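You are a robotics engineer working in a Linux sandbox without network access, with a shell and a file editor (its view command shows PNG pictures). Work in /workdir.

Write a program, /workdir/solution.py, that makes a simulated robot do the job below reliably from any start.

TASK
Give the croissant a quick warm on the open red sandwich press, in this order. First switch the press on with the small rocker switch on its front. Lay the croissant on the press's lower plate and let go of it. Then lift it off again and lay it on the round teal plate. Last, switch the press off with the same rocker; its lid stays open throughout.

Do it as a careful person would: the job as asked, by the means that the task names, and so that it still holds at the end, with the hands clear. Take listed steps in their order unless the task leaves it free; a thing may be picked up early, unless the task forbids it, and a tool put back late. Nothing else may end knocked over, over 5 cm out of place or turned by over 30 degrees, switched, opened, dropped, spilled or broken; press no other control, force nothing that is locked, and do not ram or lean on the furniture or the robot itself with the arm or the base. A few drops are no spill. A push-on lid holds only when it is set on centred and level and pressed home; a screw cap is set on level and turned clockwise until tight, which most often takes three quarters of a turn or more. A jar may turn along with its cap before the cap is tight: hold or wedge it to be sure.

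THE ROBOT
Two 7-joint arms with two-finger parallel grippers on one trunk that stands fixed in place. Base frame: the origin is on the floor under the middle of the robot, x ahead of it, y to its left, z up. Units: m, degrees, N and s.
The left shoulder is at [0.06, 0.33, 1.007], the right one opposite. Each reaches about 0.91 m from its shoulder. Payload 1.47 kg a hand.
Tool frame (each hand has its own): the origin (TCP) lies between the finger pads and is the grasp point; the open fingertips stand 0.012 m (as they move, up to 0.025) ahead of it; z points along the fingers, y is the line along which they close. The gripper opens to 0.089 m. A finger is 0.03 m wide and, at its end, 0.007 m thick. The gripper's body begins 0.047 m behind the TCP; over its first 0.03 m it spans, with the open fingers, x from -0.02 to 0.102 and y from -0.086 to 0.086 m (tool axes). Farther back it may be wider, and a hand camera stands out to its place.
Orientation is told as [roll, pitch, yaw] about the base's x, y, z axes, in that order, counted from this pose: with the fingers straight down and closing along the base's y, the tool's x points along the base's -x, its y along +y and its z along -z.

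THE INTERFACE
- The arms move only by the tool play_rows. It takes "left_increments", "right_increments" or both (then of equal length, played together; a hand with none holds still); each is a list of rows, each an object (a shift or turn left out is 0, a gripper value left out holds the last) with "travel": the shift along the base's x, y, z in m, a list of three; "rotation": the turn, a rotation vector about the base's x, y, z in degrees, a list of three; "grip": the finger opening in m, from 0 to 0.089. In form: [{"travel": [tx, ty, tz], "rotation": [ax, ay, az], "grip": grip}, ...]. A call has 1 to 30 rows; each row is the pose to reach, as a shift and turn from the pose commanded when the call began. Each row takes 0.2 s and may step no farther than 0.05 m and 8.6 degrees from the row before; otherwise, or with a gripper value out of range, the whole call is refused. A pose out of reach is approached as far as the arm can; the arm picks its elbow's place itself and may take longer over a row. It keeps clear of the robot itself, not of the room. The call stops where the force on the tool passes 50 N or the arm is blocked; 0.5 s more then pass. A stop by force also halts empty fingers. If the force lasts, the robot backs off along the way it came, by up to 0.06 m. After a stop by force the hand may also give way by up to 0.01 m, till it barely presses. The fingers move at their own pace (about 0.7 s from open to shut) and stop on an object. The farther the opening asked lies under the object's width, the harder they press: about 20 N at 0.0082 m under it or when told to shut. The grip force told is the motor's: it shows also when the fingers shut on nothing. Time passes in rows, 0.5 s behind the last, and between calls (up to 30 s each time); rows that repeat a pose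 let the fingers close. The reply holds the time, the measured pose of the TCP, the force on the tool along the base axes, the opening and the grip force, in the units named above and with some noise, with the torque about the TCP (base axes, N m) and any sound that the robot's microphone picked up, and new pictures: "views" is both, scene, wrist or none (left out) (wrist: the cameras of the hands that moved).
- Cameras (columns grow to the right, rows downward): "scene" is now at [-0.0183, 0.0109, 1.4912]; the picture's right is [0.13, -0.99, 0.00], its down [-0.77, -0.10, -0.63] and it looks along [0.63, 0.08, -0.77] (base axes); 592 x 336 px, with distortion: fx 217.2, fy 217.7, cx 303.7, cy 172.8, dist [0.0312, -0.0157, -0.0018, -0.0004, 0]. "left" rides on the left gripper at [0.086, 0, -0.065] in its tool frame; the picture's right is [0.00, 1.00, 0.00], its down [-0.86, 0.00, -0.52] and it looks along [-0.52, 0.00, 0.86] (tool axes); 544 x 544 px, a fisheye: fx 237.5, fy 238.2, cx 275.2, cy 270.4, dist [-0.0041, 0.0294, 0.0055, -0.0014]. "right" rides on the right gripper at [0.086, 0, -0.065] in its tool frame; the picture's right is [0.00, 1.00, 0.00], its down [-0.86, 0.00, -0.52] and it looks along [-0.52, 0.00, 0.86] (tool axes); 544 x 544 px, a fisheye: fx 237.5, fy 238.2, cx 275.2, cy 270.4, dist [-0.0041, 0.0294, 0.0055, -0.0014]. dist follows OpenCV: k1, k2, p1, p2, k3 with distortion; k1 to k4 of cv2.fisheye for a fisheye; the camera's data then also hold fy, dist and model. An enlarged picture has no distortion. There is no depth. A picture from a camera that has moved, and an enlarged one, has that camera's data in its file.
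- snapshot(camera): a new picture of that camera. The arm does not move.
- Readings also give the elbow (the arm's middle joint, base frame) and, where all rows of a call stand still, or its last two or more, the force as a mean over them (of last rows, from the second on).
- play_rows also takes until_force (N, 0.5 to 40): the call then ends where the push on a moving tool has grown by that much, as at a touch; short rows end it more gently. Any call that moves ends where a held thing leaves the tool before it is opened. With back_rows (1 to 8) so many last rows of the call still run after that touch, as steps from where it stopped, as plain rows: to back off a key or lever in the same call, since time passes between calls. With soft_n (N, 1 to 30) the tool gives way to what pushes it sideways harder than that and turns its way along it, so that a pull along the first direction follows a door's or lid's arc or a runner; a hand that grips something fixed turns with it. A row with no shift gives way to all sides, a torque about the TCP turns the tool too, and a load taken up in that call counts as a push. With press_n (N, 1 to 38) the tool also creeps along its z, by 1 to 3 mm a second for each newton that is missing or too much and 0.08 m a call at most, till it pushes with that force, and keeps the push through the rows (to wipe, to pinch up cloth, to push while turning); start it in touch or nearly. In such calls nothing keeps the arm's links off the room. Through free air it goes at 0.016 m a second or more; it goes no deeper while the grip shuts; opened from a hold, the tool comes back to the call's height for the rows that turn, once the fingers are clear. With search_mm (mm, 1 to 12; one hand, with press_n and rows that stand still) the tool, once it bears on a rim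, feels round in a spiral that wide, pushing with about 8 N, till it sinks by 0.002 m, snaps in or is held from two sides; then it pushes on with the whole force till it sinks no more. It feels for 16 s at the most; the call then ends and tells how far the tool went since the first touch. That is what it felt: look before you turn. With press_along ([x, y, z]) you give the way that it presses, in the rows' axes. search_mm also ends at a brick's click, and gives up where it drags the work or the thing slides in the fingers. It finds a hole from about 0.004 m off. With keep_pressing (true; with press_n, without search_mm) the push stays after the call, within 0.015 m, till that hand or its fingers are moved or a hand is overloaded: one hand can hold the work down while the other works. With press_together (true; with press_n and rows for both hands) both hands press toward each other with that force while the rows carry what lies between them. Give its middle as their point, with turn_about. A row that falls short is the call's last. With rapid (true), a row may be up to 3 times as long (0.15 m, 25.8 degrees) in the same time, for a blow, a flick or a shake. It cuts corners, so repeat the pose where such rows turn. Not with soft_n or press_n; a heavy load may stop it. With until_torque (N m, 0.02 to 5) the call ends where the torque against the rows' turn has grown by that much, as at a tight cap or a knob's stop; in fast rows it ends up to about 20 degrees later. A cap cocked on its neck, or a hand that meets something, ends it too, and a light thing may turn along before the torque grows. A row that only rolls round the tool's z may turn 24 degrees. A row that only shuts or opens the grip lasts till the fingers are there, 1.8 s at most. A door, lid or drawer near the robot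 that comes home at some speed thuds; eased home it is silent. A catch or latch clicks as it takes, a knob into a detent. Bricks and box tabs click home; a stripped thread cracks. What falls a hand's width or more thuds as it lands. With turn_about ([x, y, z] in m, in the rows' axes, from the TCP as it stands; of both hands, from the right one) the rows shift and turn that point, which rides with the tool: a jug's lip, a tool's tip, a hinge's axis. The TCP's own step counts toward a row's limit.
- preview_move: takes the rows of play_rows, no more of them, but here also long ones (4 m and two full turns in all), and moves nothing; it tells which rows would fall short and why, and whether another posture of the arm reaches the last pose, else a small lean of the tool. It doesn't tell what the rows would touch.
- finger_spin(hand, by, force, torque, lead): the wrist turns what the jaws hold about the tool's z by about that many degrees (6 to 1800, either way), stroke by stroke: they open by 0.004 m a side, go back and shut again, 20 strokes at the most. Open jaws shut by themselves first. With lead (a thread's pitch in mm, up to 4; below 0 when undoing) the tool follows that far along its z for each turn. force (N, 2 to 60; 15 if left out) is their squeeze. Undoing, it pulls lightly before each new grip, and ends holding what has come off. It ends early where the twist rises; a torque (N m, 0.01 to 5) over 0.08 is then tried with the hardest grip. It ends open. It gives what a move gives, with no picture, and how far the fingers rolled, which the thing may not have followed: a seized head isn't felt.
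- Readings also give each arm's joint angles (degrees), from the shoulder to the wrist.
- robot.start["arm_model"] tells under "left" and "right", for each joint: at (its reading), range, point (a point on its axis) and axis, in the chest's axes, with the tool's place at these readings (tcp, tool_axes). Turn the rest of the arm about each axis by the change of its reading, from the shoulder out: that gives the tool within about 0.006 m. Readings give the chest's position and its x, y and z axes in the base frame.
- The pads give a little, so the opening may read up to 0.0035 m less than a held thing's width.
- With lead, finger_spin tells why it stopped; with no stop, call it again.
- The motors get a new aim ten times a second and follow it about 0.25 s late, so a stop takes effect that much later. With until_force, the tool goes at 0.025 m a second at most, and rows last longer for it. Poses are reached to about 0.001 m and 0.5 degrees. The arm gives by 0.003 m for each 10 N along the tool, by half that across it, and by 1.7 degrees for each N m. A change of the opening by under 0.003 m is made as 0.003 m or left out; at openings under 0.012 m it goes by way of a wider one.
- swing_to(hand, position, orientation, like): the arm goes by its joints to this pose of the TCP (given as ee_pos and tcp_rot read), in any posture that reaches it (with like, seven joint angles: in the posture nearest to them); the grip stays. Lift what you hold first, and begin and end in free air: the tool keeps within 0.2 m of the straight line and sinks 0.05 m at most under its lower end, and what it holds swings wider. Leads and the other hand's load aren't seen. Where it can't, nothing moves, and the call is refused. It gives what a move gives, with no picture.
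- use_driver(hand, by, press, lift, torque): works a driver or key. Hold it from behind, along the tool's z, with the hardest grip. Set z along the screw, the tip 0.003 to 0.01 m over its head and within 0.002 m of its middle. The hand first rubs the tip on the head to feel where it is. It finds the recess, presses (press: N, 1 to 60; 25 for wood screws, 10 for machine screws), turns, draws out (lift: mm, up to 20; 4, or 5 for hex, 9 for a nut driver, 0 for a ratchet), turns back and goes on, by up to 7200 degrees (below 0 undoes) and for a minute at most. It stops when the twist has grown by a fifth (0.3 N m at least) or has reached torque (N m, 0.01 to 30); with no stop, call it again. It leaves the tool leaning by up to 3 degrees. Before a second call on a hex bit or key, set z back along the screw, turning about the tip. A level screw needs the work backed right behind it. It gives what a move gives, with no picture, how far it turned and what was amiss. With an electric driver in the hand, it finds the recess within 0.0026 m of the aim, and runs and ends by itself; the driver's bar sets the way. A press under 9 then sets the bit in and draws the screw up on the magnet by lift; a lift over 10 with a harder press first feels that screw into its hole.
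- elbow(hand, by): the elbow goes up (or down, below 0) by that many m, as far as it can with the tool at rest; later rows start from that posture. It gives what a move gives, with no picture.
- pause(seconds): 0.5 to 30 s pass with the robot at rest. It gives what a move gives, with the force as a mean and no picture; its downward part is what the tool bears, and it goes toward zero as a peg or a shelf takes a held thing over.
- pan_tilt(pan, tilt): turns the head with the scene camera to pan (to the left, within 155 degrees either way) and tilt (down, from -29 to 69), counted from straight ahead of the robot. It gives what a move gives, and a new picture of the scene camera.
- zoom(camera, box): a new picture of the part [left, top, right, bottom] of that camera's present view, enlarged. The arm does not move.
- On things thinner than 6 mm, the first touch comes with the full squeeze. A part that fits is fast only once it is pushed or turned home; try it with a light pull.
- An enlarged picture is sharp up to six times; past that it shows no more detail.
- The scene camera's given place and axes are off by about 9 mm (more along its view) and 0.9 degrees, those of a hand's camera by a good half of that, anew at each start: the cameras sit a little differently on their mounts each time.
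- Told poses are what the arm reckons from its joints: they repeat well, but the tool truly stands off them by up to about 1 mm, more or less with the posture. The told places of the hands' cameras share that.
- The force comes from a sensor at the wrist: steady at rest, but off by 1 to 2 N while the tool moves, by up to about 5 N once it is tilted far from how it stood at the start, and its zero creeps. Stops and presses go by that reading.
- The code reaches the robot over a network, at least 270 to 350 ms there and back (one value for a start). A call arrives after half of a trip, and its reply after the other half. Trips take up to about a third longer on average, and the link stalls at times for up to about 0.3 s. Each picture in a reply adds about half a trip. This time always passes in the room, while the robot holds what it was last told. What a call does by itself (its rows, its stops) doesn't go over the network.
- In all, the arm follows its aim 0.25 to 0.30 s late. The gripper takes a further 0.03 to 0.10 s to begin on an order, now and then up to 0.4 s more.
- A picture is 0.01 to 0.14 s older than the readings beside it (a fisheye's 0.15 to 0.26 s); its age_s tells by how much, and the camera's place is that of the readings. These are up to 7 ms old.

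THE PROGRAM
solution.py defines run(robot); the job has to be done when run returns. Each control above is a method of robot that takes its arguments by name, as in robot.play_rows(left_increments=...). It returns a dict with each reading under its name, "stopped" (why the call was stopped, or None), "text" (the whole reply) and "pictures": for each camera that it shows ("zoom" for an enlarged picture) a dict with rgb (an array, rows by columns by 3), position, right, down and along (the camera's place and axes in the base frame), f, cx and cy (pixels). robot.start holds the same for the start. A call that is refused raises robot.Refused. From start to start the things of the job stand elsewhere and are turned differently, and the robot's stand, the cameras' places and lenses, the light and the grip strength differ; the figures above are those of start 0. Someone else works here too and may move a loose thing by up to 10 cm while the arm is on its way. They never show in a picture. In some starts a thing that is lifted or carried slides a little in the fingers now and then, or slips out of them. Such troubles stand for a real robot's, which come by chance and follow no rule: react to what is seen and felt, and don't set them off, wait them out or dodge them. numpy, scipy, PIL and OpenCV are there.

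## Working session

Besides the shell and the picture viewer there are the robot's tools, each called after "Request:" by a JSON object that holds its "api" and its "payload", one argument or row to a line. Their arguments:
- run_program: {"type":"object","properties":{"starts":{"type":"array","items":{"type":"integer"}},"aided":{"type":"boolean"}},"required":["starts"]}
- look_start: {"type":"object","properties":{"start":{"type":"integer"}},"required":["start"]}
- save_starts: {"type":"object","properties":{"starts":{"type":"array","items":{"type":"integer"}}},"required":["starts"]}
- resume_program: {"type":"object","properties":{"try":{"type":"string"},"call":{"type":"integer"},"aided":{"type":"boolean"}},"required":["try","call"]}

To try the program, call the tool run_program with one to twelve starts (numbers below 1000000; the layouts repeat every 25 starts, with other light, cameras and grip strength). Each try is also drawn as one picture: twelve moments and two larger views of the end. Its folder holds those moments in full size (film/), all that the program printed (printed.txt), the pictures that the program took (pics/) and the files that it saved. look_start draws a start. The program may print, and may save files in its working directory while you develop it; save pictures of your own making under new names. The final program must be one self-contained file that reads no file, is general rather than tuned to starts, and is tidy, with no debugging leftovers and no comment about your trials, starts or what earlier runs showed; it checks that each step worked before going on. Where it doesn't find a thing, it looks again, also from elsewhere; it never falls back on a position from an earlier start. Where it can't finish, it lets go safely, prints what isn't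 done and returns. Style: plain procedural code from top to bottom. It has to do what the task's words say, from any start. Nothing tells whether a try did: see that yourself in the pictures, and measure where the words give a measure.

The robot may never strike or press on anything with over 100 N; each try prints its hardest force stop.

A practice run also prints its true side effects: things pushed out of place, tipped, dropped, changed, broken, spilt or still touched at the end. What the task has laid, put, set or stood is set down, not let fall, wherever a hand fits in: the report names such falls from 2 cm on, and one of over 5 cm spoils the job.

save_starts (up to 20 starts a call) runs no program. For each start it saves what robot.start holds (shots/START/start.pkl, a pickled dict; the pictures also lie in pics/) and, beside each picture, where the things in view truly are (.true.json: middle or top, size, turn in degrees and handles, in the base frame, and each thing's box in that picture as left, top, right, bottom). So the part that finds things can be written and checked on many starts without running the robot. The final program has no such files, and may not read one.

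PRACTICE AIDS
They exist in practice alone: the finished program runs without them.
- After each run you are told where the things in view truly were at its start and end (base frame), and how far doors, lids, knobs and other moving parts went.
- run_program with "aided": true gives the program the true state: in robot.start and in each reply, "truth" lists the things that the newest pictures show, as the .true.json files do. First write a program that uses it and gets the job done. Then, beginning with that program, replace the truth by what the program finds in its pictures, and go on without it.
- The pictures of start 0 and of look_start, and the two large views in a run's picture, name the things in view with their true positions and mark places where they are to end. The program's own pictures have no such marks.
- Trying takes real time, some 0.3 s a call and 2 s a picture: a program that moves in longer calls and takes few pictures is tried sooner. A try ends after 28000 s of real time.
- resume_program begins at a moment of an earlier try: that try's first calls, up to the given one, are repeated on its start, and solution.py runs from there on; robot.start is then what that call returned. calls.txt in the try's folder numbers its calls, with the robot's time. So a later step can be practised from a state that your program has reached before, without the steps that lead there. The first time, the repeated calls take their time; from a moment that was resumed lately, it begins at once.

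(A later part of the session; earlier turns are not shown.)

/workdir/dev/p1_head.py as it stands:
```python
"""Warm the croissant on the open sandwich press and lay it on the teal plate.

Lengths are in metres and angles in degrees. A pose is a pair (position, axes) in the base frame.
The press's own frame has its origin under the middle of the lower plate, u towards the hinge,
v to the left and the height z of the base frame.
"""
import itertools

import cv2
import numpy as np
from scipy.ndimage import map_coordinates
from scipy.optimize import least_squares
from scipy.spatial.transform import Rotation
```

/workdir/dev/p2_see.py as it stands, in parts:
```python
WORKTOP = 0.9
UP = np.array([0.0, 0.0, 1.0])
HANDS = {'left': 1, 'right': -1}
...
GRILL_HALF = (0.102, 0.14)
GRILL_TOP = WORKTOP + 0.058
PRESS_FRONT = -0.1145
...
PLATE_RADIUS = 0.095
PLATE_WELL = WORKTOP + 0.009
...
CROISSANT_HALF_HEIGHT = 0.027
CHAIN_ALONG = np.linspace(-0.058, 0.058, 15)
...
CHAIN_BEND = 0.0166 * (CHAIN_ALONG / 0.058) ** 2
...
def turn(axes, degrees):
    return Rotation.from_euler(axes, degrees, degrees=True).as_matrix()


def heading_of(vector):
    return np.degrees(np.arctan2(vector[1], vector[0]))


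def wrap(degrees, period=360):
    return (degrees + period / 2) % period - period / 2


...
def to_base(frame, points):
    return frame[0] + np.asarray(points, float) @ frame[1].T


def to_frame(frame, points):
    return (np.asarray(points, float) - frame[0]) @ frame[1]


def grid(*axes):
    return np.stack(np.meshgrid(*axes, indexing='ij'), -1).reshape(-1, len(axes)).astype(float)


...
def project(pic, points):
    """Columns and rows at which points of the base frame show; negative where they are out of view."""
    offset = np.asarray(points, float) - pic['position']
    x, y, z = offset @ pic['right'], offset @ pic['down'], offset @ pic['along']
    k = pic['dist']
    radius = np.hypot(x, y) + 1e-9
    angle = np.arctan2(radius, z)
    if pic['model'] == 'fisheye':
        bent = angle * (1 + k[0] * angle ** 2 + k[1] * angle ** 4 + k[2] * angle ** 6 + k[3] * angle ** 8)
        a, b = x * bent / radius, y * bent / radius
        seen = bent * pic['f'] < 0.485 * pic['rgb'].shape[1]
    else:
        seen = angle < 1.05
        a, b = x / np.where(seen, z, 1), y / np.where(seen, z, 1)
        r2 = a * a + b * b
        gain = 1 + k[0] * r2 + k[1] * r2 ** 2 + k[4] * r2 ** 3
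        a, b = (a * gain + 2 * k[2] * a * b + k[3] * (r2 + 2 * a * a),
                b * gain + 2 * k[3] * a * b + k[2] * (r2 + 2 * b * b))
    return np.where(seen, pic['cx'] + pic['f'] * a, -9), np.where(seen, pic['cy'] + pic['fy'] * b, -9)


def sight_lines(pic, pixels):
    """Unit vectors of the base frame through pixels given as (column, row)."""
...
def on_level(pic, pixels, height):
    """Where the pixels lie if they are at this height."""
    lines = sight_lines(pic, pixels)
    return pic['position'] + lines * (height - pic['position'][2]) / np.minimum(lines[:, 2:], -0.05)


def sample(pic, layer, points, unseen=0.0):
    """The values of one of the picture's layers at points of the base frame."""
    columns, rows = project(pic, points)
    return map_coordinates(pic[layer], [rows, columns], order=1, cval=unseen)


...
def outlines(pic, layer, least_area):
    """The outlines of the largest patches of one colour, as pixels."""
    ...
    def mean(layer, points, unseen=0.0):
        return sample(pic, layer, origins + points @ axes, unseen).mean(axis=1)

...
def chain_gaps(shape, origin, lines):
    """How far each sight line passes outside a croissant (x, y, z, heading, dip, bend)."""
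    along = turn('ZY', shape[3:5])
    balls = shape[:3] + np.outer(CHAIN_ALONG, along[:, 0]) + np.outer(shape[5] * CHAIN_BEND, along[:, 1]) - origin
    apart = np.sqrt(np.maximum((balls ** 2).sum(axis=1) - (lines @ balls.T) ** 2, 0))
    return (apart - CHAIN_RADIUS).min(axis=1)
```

View /tmp/m.png

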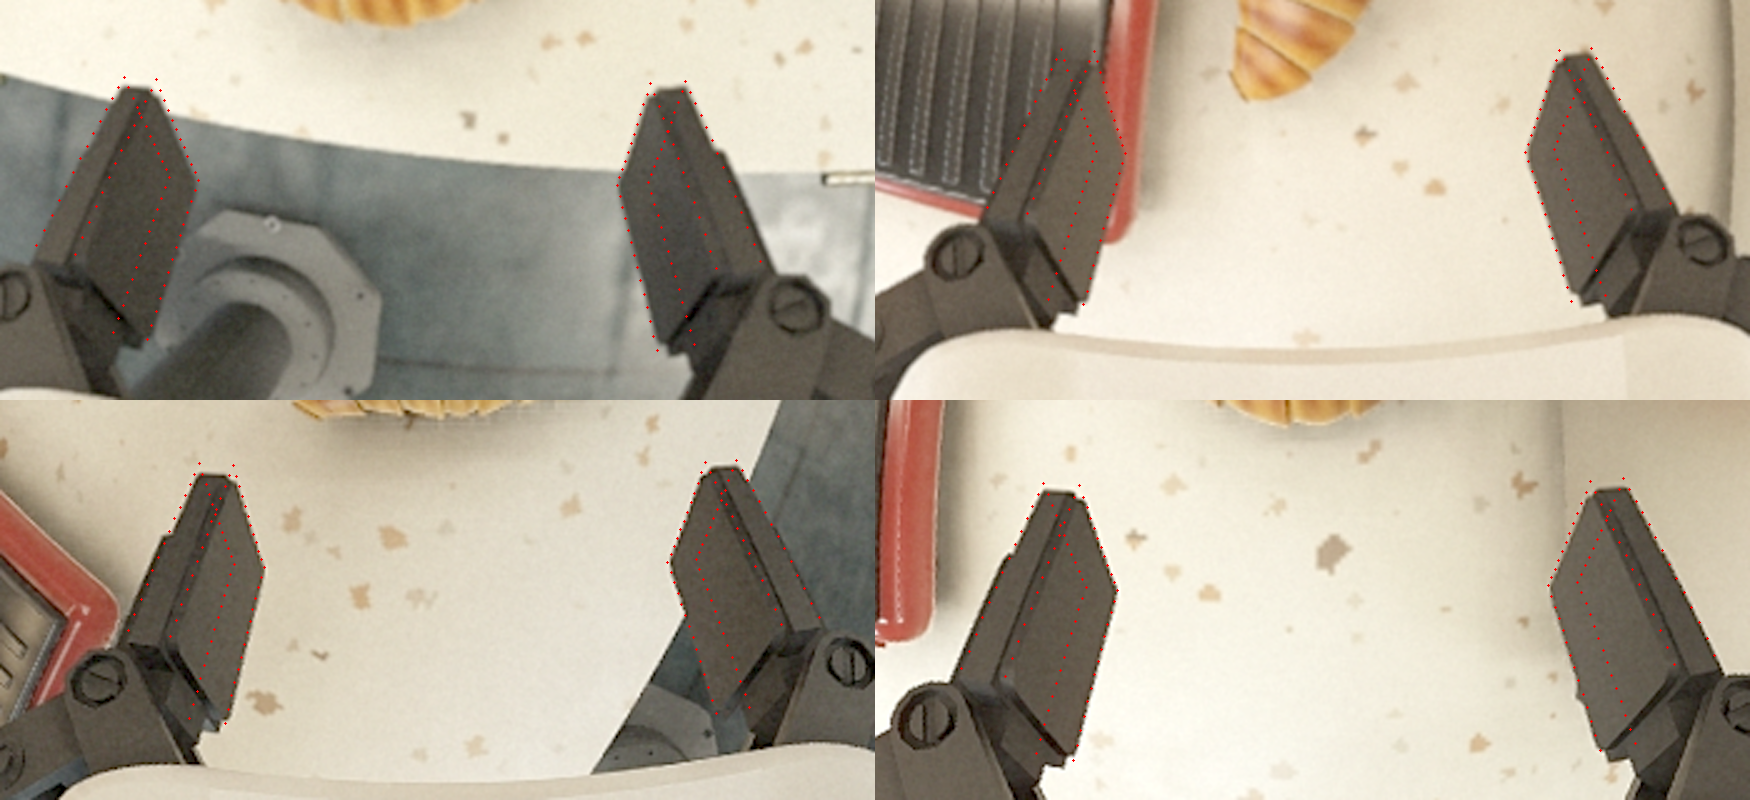

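```bash
cd /workdir/dev; cat >> p2_see.py <<'E'


def resting_height(world, spot):
    """The height of the middle of a croissant that lies at this spot."""
    u, v, _ = to_frame(world['press'], [spot[0], spot[1], 0])
    if abs(u) < GRILL_HALF[0] and abs(v) < GRILL_HALF[1]:
        return GRILL_TOP + CROISSANT_HALF_HEIGHT
    if world['plate'] is not None and np.linalg.norm(spot[:2] - world['plate'][:2]) < PLATE_RADIUS:
        return PLATE_WELL + CROISSANT_HALF_HEIGHT
    return WORKTOP + CROISSANT_HALF_HEIGHT


def fit_croissant(pic, outline, guess, slack):
    """Fits the chain to an outline. Height and dip may leave the guess by about slack."""
    lines = sight_lines(pic, outline[::max(1, len(outline) // 120)])
    grain = 0.0012 + 0.004 * np.linalg.norm(guess[:3] - pic['position'])

    def misses(shape):
        gaps = chain_gaps(shape, pic['position'], lines) / grain
        hidden = -np.sqrt(np.log1p(gaps ** 2))
        return np.concatenate([np.where(gaps < 0, hidden, gaps), (shape[[2, 4]] - guess[[2, 4]]) / slack * 3,
                               [10 * max(abs(shape[5]) - 1, 0)]])

    fit = least_squares(misses, guess, x_scale=[0.01, 0.01, 0.01, 10, 10, 1], loss='soft_l1', f_scale=2, max_nfev=40)
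    frame = fit.x[:3], turn('ZY', fit.x[3:5])
    gaps = chain_gaps(fit.x, pic['position'], lines) / grain
    spine = to_base(frame, np.column_stack([CHAIN_ALONG, fit.x[5] * CHAIN_BEND, 0 * CHAIN_BEND]))
    crust = sample(pic, 'crust', spine) > 0.3
    if crust.mean() < 0.45 or np.percentile(sample(pic, 'value', spine)[crust], 75) < 0.5:
        return None
    quality = np.mean(np.abs(gaps) < 1.5) - 2 * np.mean(gaps > 2.5) - 0.5 * np.mean(sample(pic, 'pale', spine))
    return {'frame': frame, 'fit': quality, 'cost': fit.cost / len(lines)}


def find_croissant(world, pic):
    """The frame of the croissant where it lies (x along it) and how well it fits, or None."""
    found = []
    for outline in outlines(pic, 'crust', 60):
        fits = []
        for height in np.array([WORKTOP, PLATE_WELL, GRILL_TOP]) + CROISSANT_HALF_HEIGHT:
            spots = on_level(pic, outline, height)
            middle = spots.mean(axis=0)
            if np.linalg.norm(middle[:2]) > 1.4 or np.ptp(spots, axis=0).max() > 0.25:
                continue
            heading = heading_of(np.linalg.eigh(np.cov(spots[:, :2].T))[1][:, 1])
            for swivel, bend in itertools.product((0, 60, 120), (-1, 1)):
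                fit = fit_croissant(pic, outline, np.array([*middle, heading + swivel, 0, bend]), [0.0005, 0.5])
                if fit:
                    fit['rests'] = abs(resting_height(world, fit['frame'][0]) - height) < 0.003
                    fits.append(fit)
        if not fits:
            continue
        best = min(fits, key=lambda fit: fit['cost'] * (1 if fit['rests'] else 3))
        middle, axes = best['frame']
        leaning = [fit_croissant(pic, outline, np.array([*middle, heading_of(axes[:, 0]), dip, bend]), [0.03, 30])
                   for dip, bend in itertools.product((-15, 15), (-1, 1))]
        leaning = min(filter(None, leaning), key=lambda fit: fit['cost'], default=best)
        found.append(leaning if leaning['cost'] < (0.45 if best['rests'] else 1) * best['cost'] else best)
    return max((fit for fit in found if fit['fit'] > 0.35), key=lambda fit: fit['fit'], default=None)


def find_held_croissant(pic, expected):
    """The frame of the croissant in the fingers, near the expected one, or None."""
    middle, axes = expected
    guess = [*middle, heading_of(axes[:, 0]), -np.degrees(np.arcsin(axes[2, 0]))]
    fits = [fit_croissant(pic, outline, np.array([*guess, bend]), [0.006, 8])
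            for outline in outlines(pic, 'crust', 3000) for bend in (-1, 1)]
    best = min(filter(None, fits), key=lambda fit: fit['cost'], default=None)
    return best if best and best['fit'] > 0.3 else None


def find_neighbour(pic, press, side):
    """The front (u) and near side (v) of the dark appliance on one side of the press, or None."""
    spots = grid(np.arange(-0.24, 0.12, 0.002), side * np.arange(0.21, 0.75, 0.002), [WORKTOP + 0.012])
    dark = (sample(pic, 'value', to_base(press, spots), 1.0) < 0.36).reshape(-1, 270)
    dark &= (sample(pic, 'saturation', to_base(press, spots)) < 0.45).reshape(-1, 270)
    dark = cv2.morphologyEx(dark.astype(np.uint8), cv2.MORPH_OPEN, np.ones((7, 7), np.uint8)).ravel() > 0
    if dark.sum() < 60:
        return None
    return spots[dark, 0].min(), side * (side * spots[dark, 1]).min()
E
cat > p3_plan.py <<'E'


# ---------------------------------------------------------------- planning

SHOULDER = np.array([0.06, 0.33, 1.007])
WRIST_BEHIND_TCP = 0.247
WRIST_ASIDE = 0.076
LONGEST_ARM = 0.643
SHORTEST_ARM = 0.26
OPEN = 0.089
HOVER = 0.065
CARRY_HEIGHT = 0.02
FINGERTIP_CORNER = np.array([0.015, 0.0, 0.025])


def hand_balls(opening):
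    """The gripper as balls (x, y, z, radius) in its tool frame."""
    half = opening / 2
    tip = 0.025 - 0.013 * (opening / OPEN) ** 4
    side = np.array([[0.0115, half + 0.0035, tip - 0.0035, 0.0035], [-0.0115, half + 0.0035, tip - 0.0035, 0.0035],
                     [0.008, half + 0.007, tip - 0.018, 0.007], [-0.008, half + 0.007, tip - 0.018, 0.007],
                     [0, half + 0.008, tip - 0.042, 0.014], [0, 0.046 + 0.64 * half, tip - 0.077, 0.012],
                     [0.012, 0.04, -0.058, 0.014], [-0.01, 0.04, -0.058, 0.014], [-0.01, 0.014, -0.058, 0.014],
                     [0, 0.02, -0.095, 0.034], [0, 0.014, -0.135, 0.037]])
    middle = np.array([[-0.043, 0, -0.092, 0.018], [-0.043, 0, -0.108, 0.018], [0.094, 0, -0.082, 0.023],
                       [0.06, 0, -0.11, 0.012], [0, 0, -0.175, 0.05], [0, 0, -0.25, 0.047]])
    return np.vstack([side, side * [1, -1, 1, 1], middle])


def croissant_balls(frame):
    """The croissant as balls in the coordinates that its frame is given in."""
    along = CHAIN_ALONG[::2]
    return np.column_stack([to_base(frame, np.outer(along, [1, 0, 0])), np.full(len(along), CROISSANT_HALF_HEIGHT)])


def obstacles(world):
    """What stands on the worktop, as boxes (lowest corner, highest corner) in the press's frame."""
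    boxes = [([PRESS_FRONT - 0.004, -0.153, 0], [0.2, 0.153, GRILL_TOP]),
             ([0.1, -0.16, 0], [0.3, 0.16, WORKTOP + 0.4]),
             ([0.21, -2, 0], [1, 2, 2])]
    for front, side in world['neighbours']:
        low, high = sorted([side - 0.008 * np.sign(side), 2 * np.sign(side)])
        boxes += [([front - 0.008, low, 0], [1, high, WORKTOP + 0.3]),
                  ([front - 0.06, low, WORKTOP + 0.2], [1, high, WORKTOP + 0.28])]
    if world['plate'] is not None:
        u, v, _ = to_frame(world['press'], world['plate'])
        boxes.append(([u - 0.09, v - 0.09, 0], [u + 0.09, v + 0.09, PLATE_WELL + 0.002]))
    return np.array(boxes, float)


def room_for(world, hand, positions, axes, balls, avoid=None):
    """For each tool pose: the reach left over, the gap over things below and the gap to things beside it."""
    shoulder = SHOULDER * [1, HANDS[hand], 1]
    along = axes[:, :, 2]
    flange = positions - WRIST_BEHIND_TCP * along
    inward = shoulder - flange
    inward -= along * (inward * along).sum(axis=1, keepdims=True)
    inward /= np.linalg.norm(inward, axis=1, keepdims=True)
    stretch = np.linalg.norm(flange + WRIST_ASIDE * inward - shoulder, axis=1)
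    facing = heading_of((axes[:, :, 0] + along).T) - heading_of((positions - shoulder).T)
    reach = np.where((stretch > SHORTEST_ARM) & (np.abs(wrap(facing)) < 105), LONGEST_ARM - stretch, -1)

    usable = reach > 0
    wrists = np.stack([flange + WRIST_ASIDE * (np.cos(a) * inward + np.sin(a) * np.cross(along, inward))
                       for a in (-1, 0, 1)], axis=1)[usable]
    forearms = [wrists + part * (shoulder - wrists) for part in (0, 0.13, 0.26)]
    centres = np.concatenate([positions[usable, None] + balls[:, :3] @ axes[usable].transpose(0, 2, 1), *forearms], axis=1)
    radii = np.concatenate([balls[:, 3], np.full(9, 0.05)])
    below, beside = np.full(len(reach), -1.0), np.full(len(reach), -1.0)
    low, near = centres[:, :, 2] - WORKTOP, np.ones(centres.shape[:2])
    u, v, z = to_frame(world['press'], centres).astype(np.float32).transpose(2, 0, 1)
    for lowest, highest in obstacles(world):
        gap = np.sqrt(sum(np.maximum(np.maximum(lowest[i] - c, c - highest[i]), 0) ** 2 for i, c in enumerate((u, v, z))))
        if highest[2] <= GRILL_TOP:
            low = np.minimum(low, gap)
        else:
            near = np.minimum(near, gap)
    if avoid is not None:
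        for ball in croissant_balls(avoid):
            near = np.minimum(near, np.linalg.norm(centres - ball[:3], axis=2) - ball[3] - 0.005)
    below[usable], beside[usable] = (low - radii).min(axis=1), (near - radii).min(axis=1)
    return reach, below, beside, wrap(facing)


def pose_cost(world, hand, positions, axes, balls, avoid=None):
    """Low for tool poses with reach and room to spare, infinite for impossible ones."""
    reach, below, beside, facing = room_for(world, hand, positions, axes, balls, avoid)
    cost = (1.5 * np.maximum(1 - reach / 0.04, 0) ** 2 + 2 * np.maximum(1 - beside / 0.03, 0) ** 2
            + np.maximum(1 - below / 0.007, 0) ** 2 + 0.5 * (facing / 90) ** 2)
    return np.where((reach > 0) & (below > 0.001) & (beside > 0), cost, np.inf)


def all_grasps():
    """Ways to hold the croissant across its middle: tool poses in its frame, the way out, and their cost."""
    end, pitch, roll, skew = grid([0, 180], [0, 15, 25, 35, 42, 49, 55], [-27, -20, -10, 0, 10, 20, 27], [-20, -10, 0, 10, 20]).T
    axes = turn('ZXY', np.column_stack([end + skew, roll, -pitch])) @ np.diag([1.0, -1.0, -1.0])
    depth = 0.007 + 0.007 * np.minimum((pitch / 55) ** 4 + np.abs(roll) / 27, 1)
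    out = turn('ZXY', np.column_stack([end + skew, roll, -0.4 * pitch]))[:, :, 2]
    return {'position': 0.002 * axes[:, :, 0] - depth[:, None] * axes[:, :, 2], 'axes': axes, 'out': out,
            'cost': 1.5 * (roll / 27) ** 2 + 1.5 * (skew / 20) ** 2 + 0.5 * (pitch / 55) ** 6}


GRASPS = all_grasps()


def grasp_costs(world, hand, frames, chosen=slice(None)):
    """The cost of each chosen grasp (columns) on a croissant in each of the frames (rows)."""
    middles, turns = np.array([frame[0] for frame in frames]), np.array([frame[1] for frame in frames])
    positions = (middles[:, None] + GRASPS['position'][chosen] @ turns.transpose(0, 2, 1)).reshape(-1, 3)
    axes = (turns[:, None] @ GRASPS['axes'][chosen]).reshape(-1, 3, 3)
    out = (GRASPS['out'][chosen] @ turns.transpose(0, 2, 1)).reshape(-1, 3)
    cost = pose_cost(world, hand, positions, axes, np.vstack([hand_balls(OPEN), hand_balls(0.062)[:2], hand_balls(0.062)[11:13]]))
    usable = np.isfinite(cost)
    cost[usable] += 0.3 * pose_cost(world, hand, (positions + HOVER * out)[usable], axes[usable], hand_balls(OPEN))
    return cost.reshape(len(frames), -1)


def lying_frames(spots):
    """Croissant frames at each spot, turned every way."""
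    return [(spot + CROISSANT_HALF_HEIGHT * UP, turn('z', heading)) for spot in spots for heading in range(0, 360, 10)]


def plate_goals(world):
    frames = lying_frames([world['plate']])
    return frames, np.zeros(len(frames))


def grill_goals(world):
    """Places on the lower plate, each with the cost of being off its middle and of going on to the teal plate."""
    frames = lying_frames(to_base(world['press'], grid([-0.04, -0.025, -0.005], np.linspace(-0.06, 0.06, 5), [GRILL_TOP])))
    ends = np.array([to_frame(world['press'], to_base(frame, [[-0.068, 0, 0], [0.068, 0, 0]])) for frame in frames])
    frames = [frame for frame, pair in zip(frames, ends) if (np.abs(pair[:, :2]) < GRILL_HALF).all()]
    offsets = np.array([to_frame(world['press'], frame[0])[:2] for frame in frames])
    return frames, 0.3 * ((offsets / [0.04, 0.06]) ** 2).sum(axis=1) + onward_costs(world, frames, plate_goals(world))


def onward_costs(world, frames, goals):
    """For a croissant in each of the frames, the cost of the best way to move it to one of the goals."""
    plain = np.nonzero(GRASPS['cost'] < 1.3)[0]
    costs = []
    for hand in HANDS:
        placing = (grasp_costs(world, hand, goals[0], plain) + goals[1][:, None]).min(axis=0)
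        usable = np.isfinite(placing)
        if usable.any():
            costs.append((grasp_costs(world, hand, frames, plain[usable]) + (placing + GRASPS['cost'][plain])[usable]).min(axis=1))
    return np.min(costs, axis=0) if costs else np.full(len(frames), np.inf)


def transfer_options(world, croissant, goals):
    """(cost, hand, grasp, goal frame) for moving the croissant to one of the goals, the best first."""
    frames = [frame for frame, cost in zip(*goals) if np.isfinite(cost)]
    options = []
    for hand in HANDS:
        taking = grasp_costs(world, hand, [croissant])[0] + GRASPS['cost']
        usable = np.array([grasp for grasp in np.argsort(taking)[:80] if np.isfinite(taking[grasp])])
        if len(usable) == 0 or not frames:
            continue
        swivel = np.abs(wrap(np.array([heading_of(frame[1][:, 0]) for frame in frames]) - heading_of(croissant[1][:, 0])))
        total = grasp_costs(world, hand, frames, usable) + taking[usable]
        total += (goals[1][np.isfinite(goals[1])] + 0.2 * (swivel / 90) ** 2 + 3 * (swivel > 150))[:, None]
        options += [(costs.min(), hand, grasp, frames[costs.argmin()]) for grasp, costs in zip(usable, total.T)]
    return sorted((option for option in options if np.isfinite(option[0])), key=lambda option: option[0])


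def between(start, end, parts):
    """Tool axes these parts of the way from start to end."""
    swivel = Rotation.from_matrix(end @ start.T).as_rotvec()
    return Rotation.from_rotvec(np.outer(parts, swivel)).as_matrix() @ start


def find_route(world, hand, start, end, balls, avoid=None, low=False):
    """Tool poses from start to end that keep clear of everything, by way of one corner if need be, or None."""
    ends = room_for(world, hand, np.array([start[0], end[0]]), np.array([start[1], end[1]]), balls, avoid)
    need_below, need_beside = min(0.015, ends[1].min() - 0.001), min(0.025, ends[2].min() - 0.001)
    lifts = np.arange(0, 0.161, 0.01 if low else 0.02)
    corners = [((start[0] + end[0]) / 2 + world['press'][1] @ [u, v, 0], part) for u, v, part in
               sorted(grid([0, 0.05, -0.05, -0.1, -0.16, -0.23], [0, -0.08, 0.08, -0.16, 0.16], [0.5, 0, 1]).tolist(),
                      key=lambda way: np.hypot(way[0], way[1]) + 0.1 * abs(way[2] - 0.5))]
    parts = np.linspace(0, 1, 25)
    for corner, part in corners:
        positions = np.column_stack([np.interp(parts, [0, 0.5, 1], column) for column in zip(start[0], corner, end[0])])
        if low:
            positions[:, 2] = min(start[0][2], end[0][2])
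        axes = between(start[1], end[1], np.interp(parts, [0, 0.5, 1], [0, part, 1]))
        lifted = (positions[:, None] + np.outer(lifts, UP)).reshape(-1, 3)
        reach, below, beside, _ = room_for(world, hand, lifted, np.repeat(axes, len(lifts), axis=0), balls, avoid)
        free = ((reach > 0) & (below > need_below) & (beside > need_beside)).reshape(len(parts), -1)
        needed = np.pad(free.argmax(axis=1), 1, 'edge')
        chosen = np.maximum(needed[1:-1], np.maximum(needed[:-2], needed[2:]))
        if free[np.arange(len(parts)), chosen].all():
            positions[:, 2] += lifts[chosen]
            return [*zip(positions[1:-1], axes[1:-1]), end]
    return None


def grasp_pose(frame, grasp, out=0.0):
    """The tool's pose for a grasp on a croissant in this frame, or that far out from it."""
    return to_base(frame, GRASPS['position'][grasp] + out * GRASPS['out'][grasp]), frame[1] @ GRASPS['axes'][grasp]
E
cat > t_plan.py <<'E'
exec(open('p1_head.py').read()+open('p2_see.py').read()+open('p3_plan.py').read())
import json,time,sys
G=grid([0, 180], [0, 15, 25, 35, 42, 49, 55], [-27, -20, -10, 0, 10, 20, 27], [-20, -10, 0, 10, 20])
def layout(s):
    T={}
    for c in ['scene','left','right']:
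        for t in json.load(open(f'../shots/{s}/pics/000_{c}.true.json'))['things']: T[t['name']]=t
    pp=T['second sandwich press plate']
    w={'press':(np.array(pp['top'][:2]+[0.]),turn('z',pp['yaw']+90)),'plate':np.array(T['teal plate']['centre'][:2]+[PLATE_WELL]),'neighbours':[(-0.122,-0.44),(-0.145,0.41)]}
    return w,(np.array(T['croissant']['centre']),turn('z',T['croissant']['yaw']))
def desc(w,o):
    return '%.1f %s g%s -> %s h%d'%(o[0],o[1][0],G[o[2]][1:].astype(int),(to_frame(w['press'],o[3][0])[:2]*1000).round().astype(int),wrap(heading_of(o[3][1][:,0])+G[o[2]][0]))
if __name__=='__main__':
  for s in range(25):
    w,c=layout(s); t0=time.time()
    gg=grill_goals(w); o=transfer_options(w,c,gg); t1=time.time()
    if not o: print(s,'NONE',np.min(gg[1]),[np.min(grasp_costs(w,h,[c])) for h in HANDS]); continue
    o2=transfer_options(w,o[0][3],plate_goals(w))
    rr=[]
    for a,oo in ((c,o[0]),(o[0][3],o2[0])):
        _,h,g,goal=oo
        A=grasp_pose(a,g);B=grasp_pose(goal,g)
        balls=np.vstack([hand_balls(0.06),croissant_balls((to_frame(A,a[0]),A[1].T@a[1]))])
        r=find_route(w,h,(A[0]+CARRY_HEIGHT*UP,A[1]),(B[0]+CARRY_HEIGHT*UP,B[1]),balls,low=True)
        rr.append(r and round(max(p[0][2] for p in r),3))
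    print(s,desc(w,o[0]),'|',desc(w,o2[0]),rr,'%.1fs %.1fs'%(t1-t0,time.time()-t1))
E
python3 t_plan.py
```

```text
0 0.3 l g[42  0  0] -> [-5  0] h-20 | 0.1 l g[42  0  0] -> [-124  272] h-10 [np.float64(1.015), np.float64(1.014)] 0.4s 0.0s
1 4.0 r g[ 15 -27   0] -> [-25 -30] h60 | 0.6 r g[49  0  0] -> [-111  287] h40 [np.float64(1.02), np.float64(1.015)] 0.2s 0.0s
2 0.7 r g[42  0  0] -> [-25   0] h-10 | 0.4 l g[49  0  0] -> [-23 293] h20 [np.float64(1.015), np.float64(1.015)] 0.1s 0.0s
3 0.6 r g[42  0  0] -> [-5  0] h30 | 0.3 r g[49  0  0] -> [-143  299] h40 [np.float64(1.015), np.float64(1.015)] 0.3s 0.0s
4 0.9 r g[35 10  0] -> [-25   0] h-10 | 0.3 l g[49  0  0] -> [-42 294] h10 [np.float64(1.017), np.float64(1.015)] 0.1s 0.0s
5 1.4 l g[15 10 10] -> [-5  0] h-10 | 0.2 l g[35  0  0] -> [-11 289] h60 [np.float64(1.017), np.float64(1.064)] 0.8s 0.0s
6 3.5 r g[  0 -27   0] -> [-40   0] h120 | 0.5 l g[49  0  0] -> [-35 292] h10 [np.float64(1.019), np.float64(1.015)] 0.1s 0.0s
7 0.6 r g[42  0  0] -> [-25   0] h-10 | 0.3 l g[49  0  0] -> [-69 280] h0 [np.float64(1.015), np.float64(1.015)] 0.2s 0.0s
8 3.8 r g[ 49 -10 -10] -> [-5  0] h30 | 0.4 r g[49  0  0] -> [-117  289] h40 [np.float64(1.018), np.float64(1.015)] 0.2s 0.0s
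9 0.4 r g[42  0  0] -> [-5  0] h10 | 0.1 r g[42  0  0] -> [-155  284] h40 [np.float64(1.015), np.float64(1.014)] 0.3s 0.0s
10 0.9 r g[42  0  0] -> [-25  30] h-10 | 0.4 l g[49  0  0] -> [-14 292] h20 [np.float64(1.015), np.float64(1.015)] 0.1s 0.0s
11 1.0 r g[35  0  0] -> [-25   0] h0 | 0.4 l g[49  0  0] -> [-69 280] h0 [np.float64(1.015), np.float64(1.015)] 0.2s 0.0s
12 1.1 r g[42  0  0] -> [-5  0] h30 | 0.4 r g[49  0  0] -> [-109  280] h40 [np.float64(1.015), np.float64(1.015)] 0.2s 0.0s
13 2.8 r g[49 10 20] -> [-5  0] h-20 | 0.1 l g[42  0  0] -> [-226  280] h-10 [np.float64(1.018), np.float64(1.014)] 0.2s 0.0s
14 0.6 r g[42  0  0] -> [-25   0] h-10 | 0.3 l g[49  0  0] -> [-52 294] h10 [np.float64(1.015), np.float64(1.015)] 0.1s 0.0s
15 0.4 r g[42  0  0] -> [-25   0] h0 | 0.2 l g[42  0  0] -> [-112  283] h0 [np.float64(1.015), np.float64(1.014)] 0.2s 0.0s
16 0.5 l g[42  0  0] -> [-25  30] h-30 | 0.1 l g[42  0  0] -> [-142  297] h0 [np.float64(1.015), np.float64(1.014)] 0.3s 0.0s
17 2.4 r g[49 10  0] -> [-25  60] h-10 | 0.9 l g[55  0  0] -> [  9 284] h10 [np.float64(1.018), np.float64(1.016)] 0.0s 0.0s
18 0.3 l g[42  0  0] -> [-5  0] h-20 | 0.2 l g[42  0  0] -> [-33 278] h10 [np.float64(1.015), np.float64(1.014)] 0.2s 0.0s
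19 1.8 r g[55 10  0] -> [-25  30] h-10 | 0.6 l g[55  0  0] -> [-103  292] h10 [np.float64(1.017), np.float64(1.016)] 0.1s 0.0s
20 0.8 r g[42  0  0] -> [-25   0] h0 | 0.2 l g[42  0  0] -> [-85 289] h10 [np.float64(1.015), np.float64(1.014)] 0.2s 0.0s
21 1.1 r g[ 49 -10   0] -> [ -5 -30] h20 | 0.3 r g[49  0  0] -> [-191  280] h40 [np.float64(1.018), np.float64(1.015)] 0.1s 0.0s
22 0.5 l g[42  0  0] -> [-5 30] h-30 | 0.2 l g[42  0  0] -> [-30 294] h19 [np.float64(1.015), np.float64(1.014)] 0.2s 0.0s
23 3.8 r g[49 10 20] -> [-5  0] h-30 | 0.3 l g[49  0  0] -> [-85 279] h0 [np.float64(1.018), np.float64(1.015)] 0.2s 0.0s
24 0.9 r g[42  0  0] -> [-25   0] h10 | 0.1 r g[42  0  0] -> [-215  284] h30 [np.float64(1.015), np.float64(1.014)] 0.2s 0.0s
```

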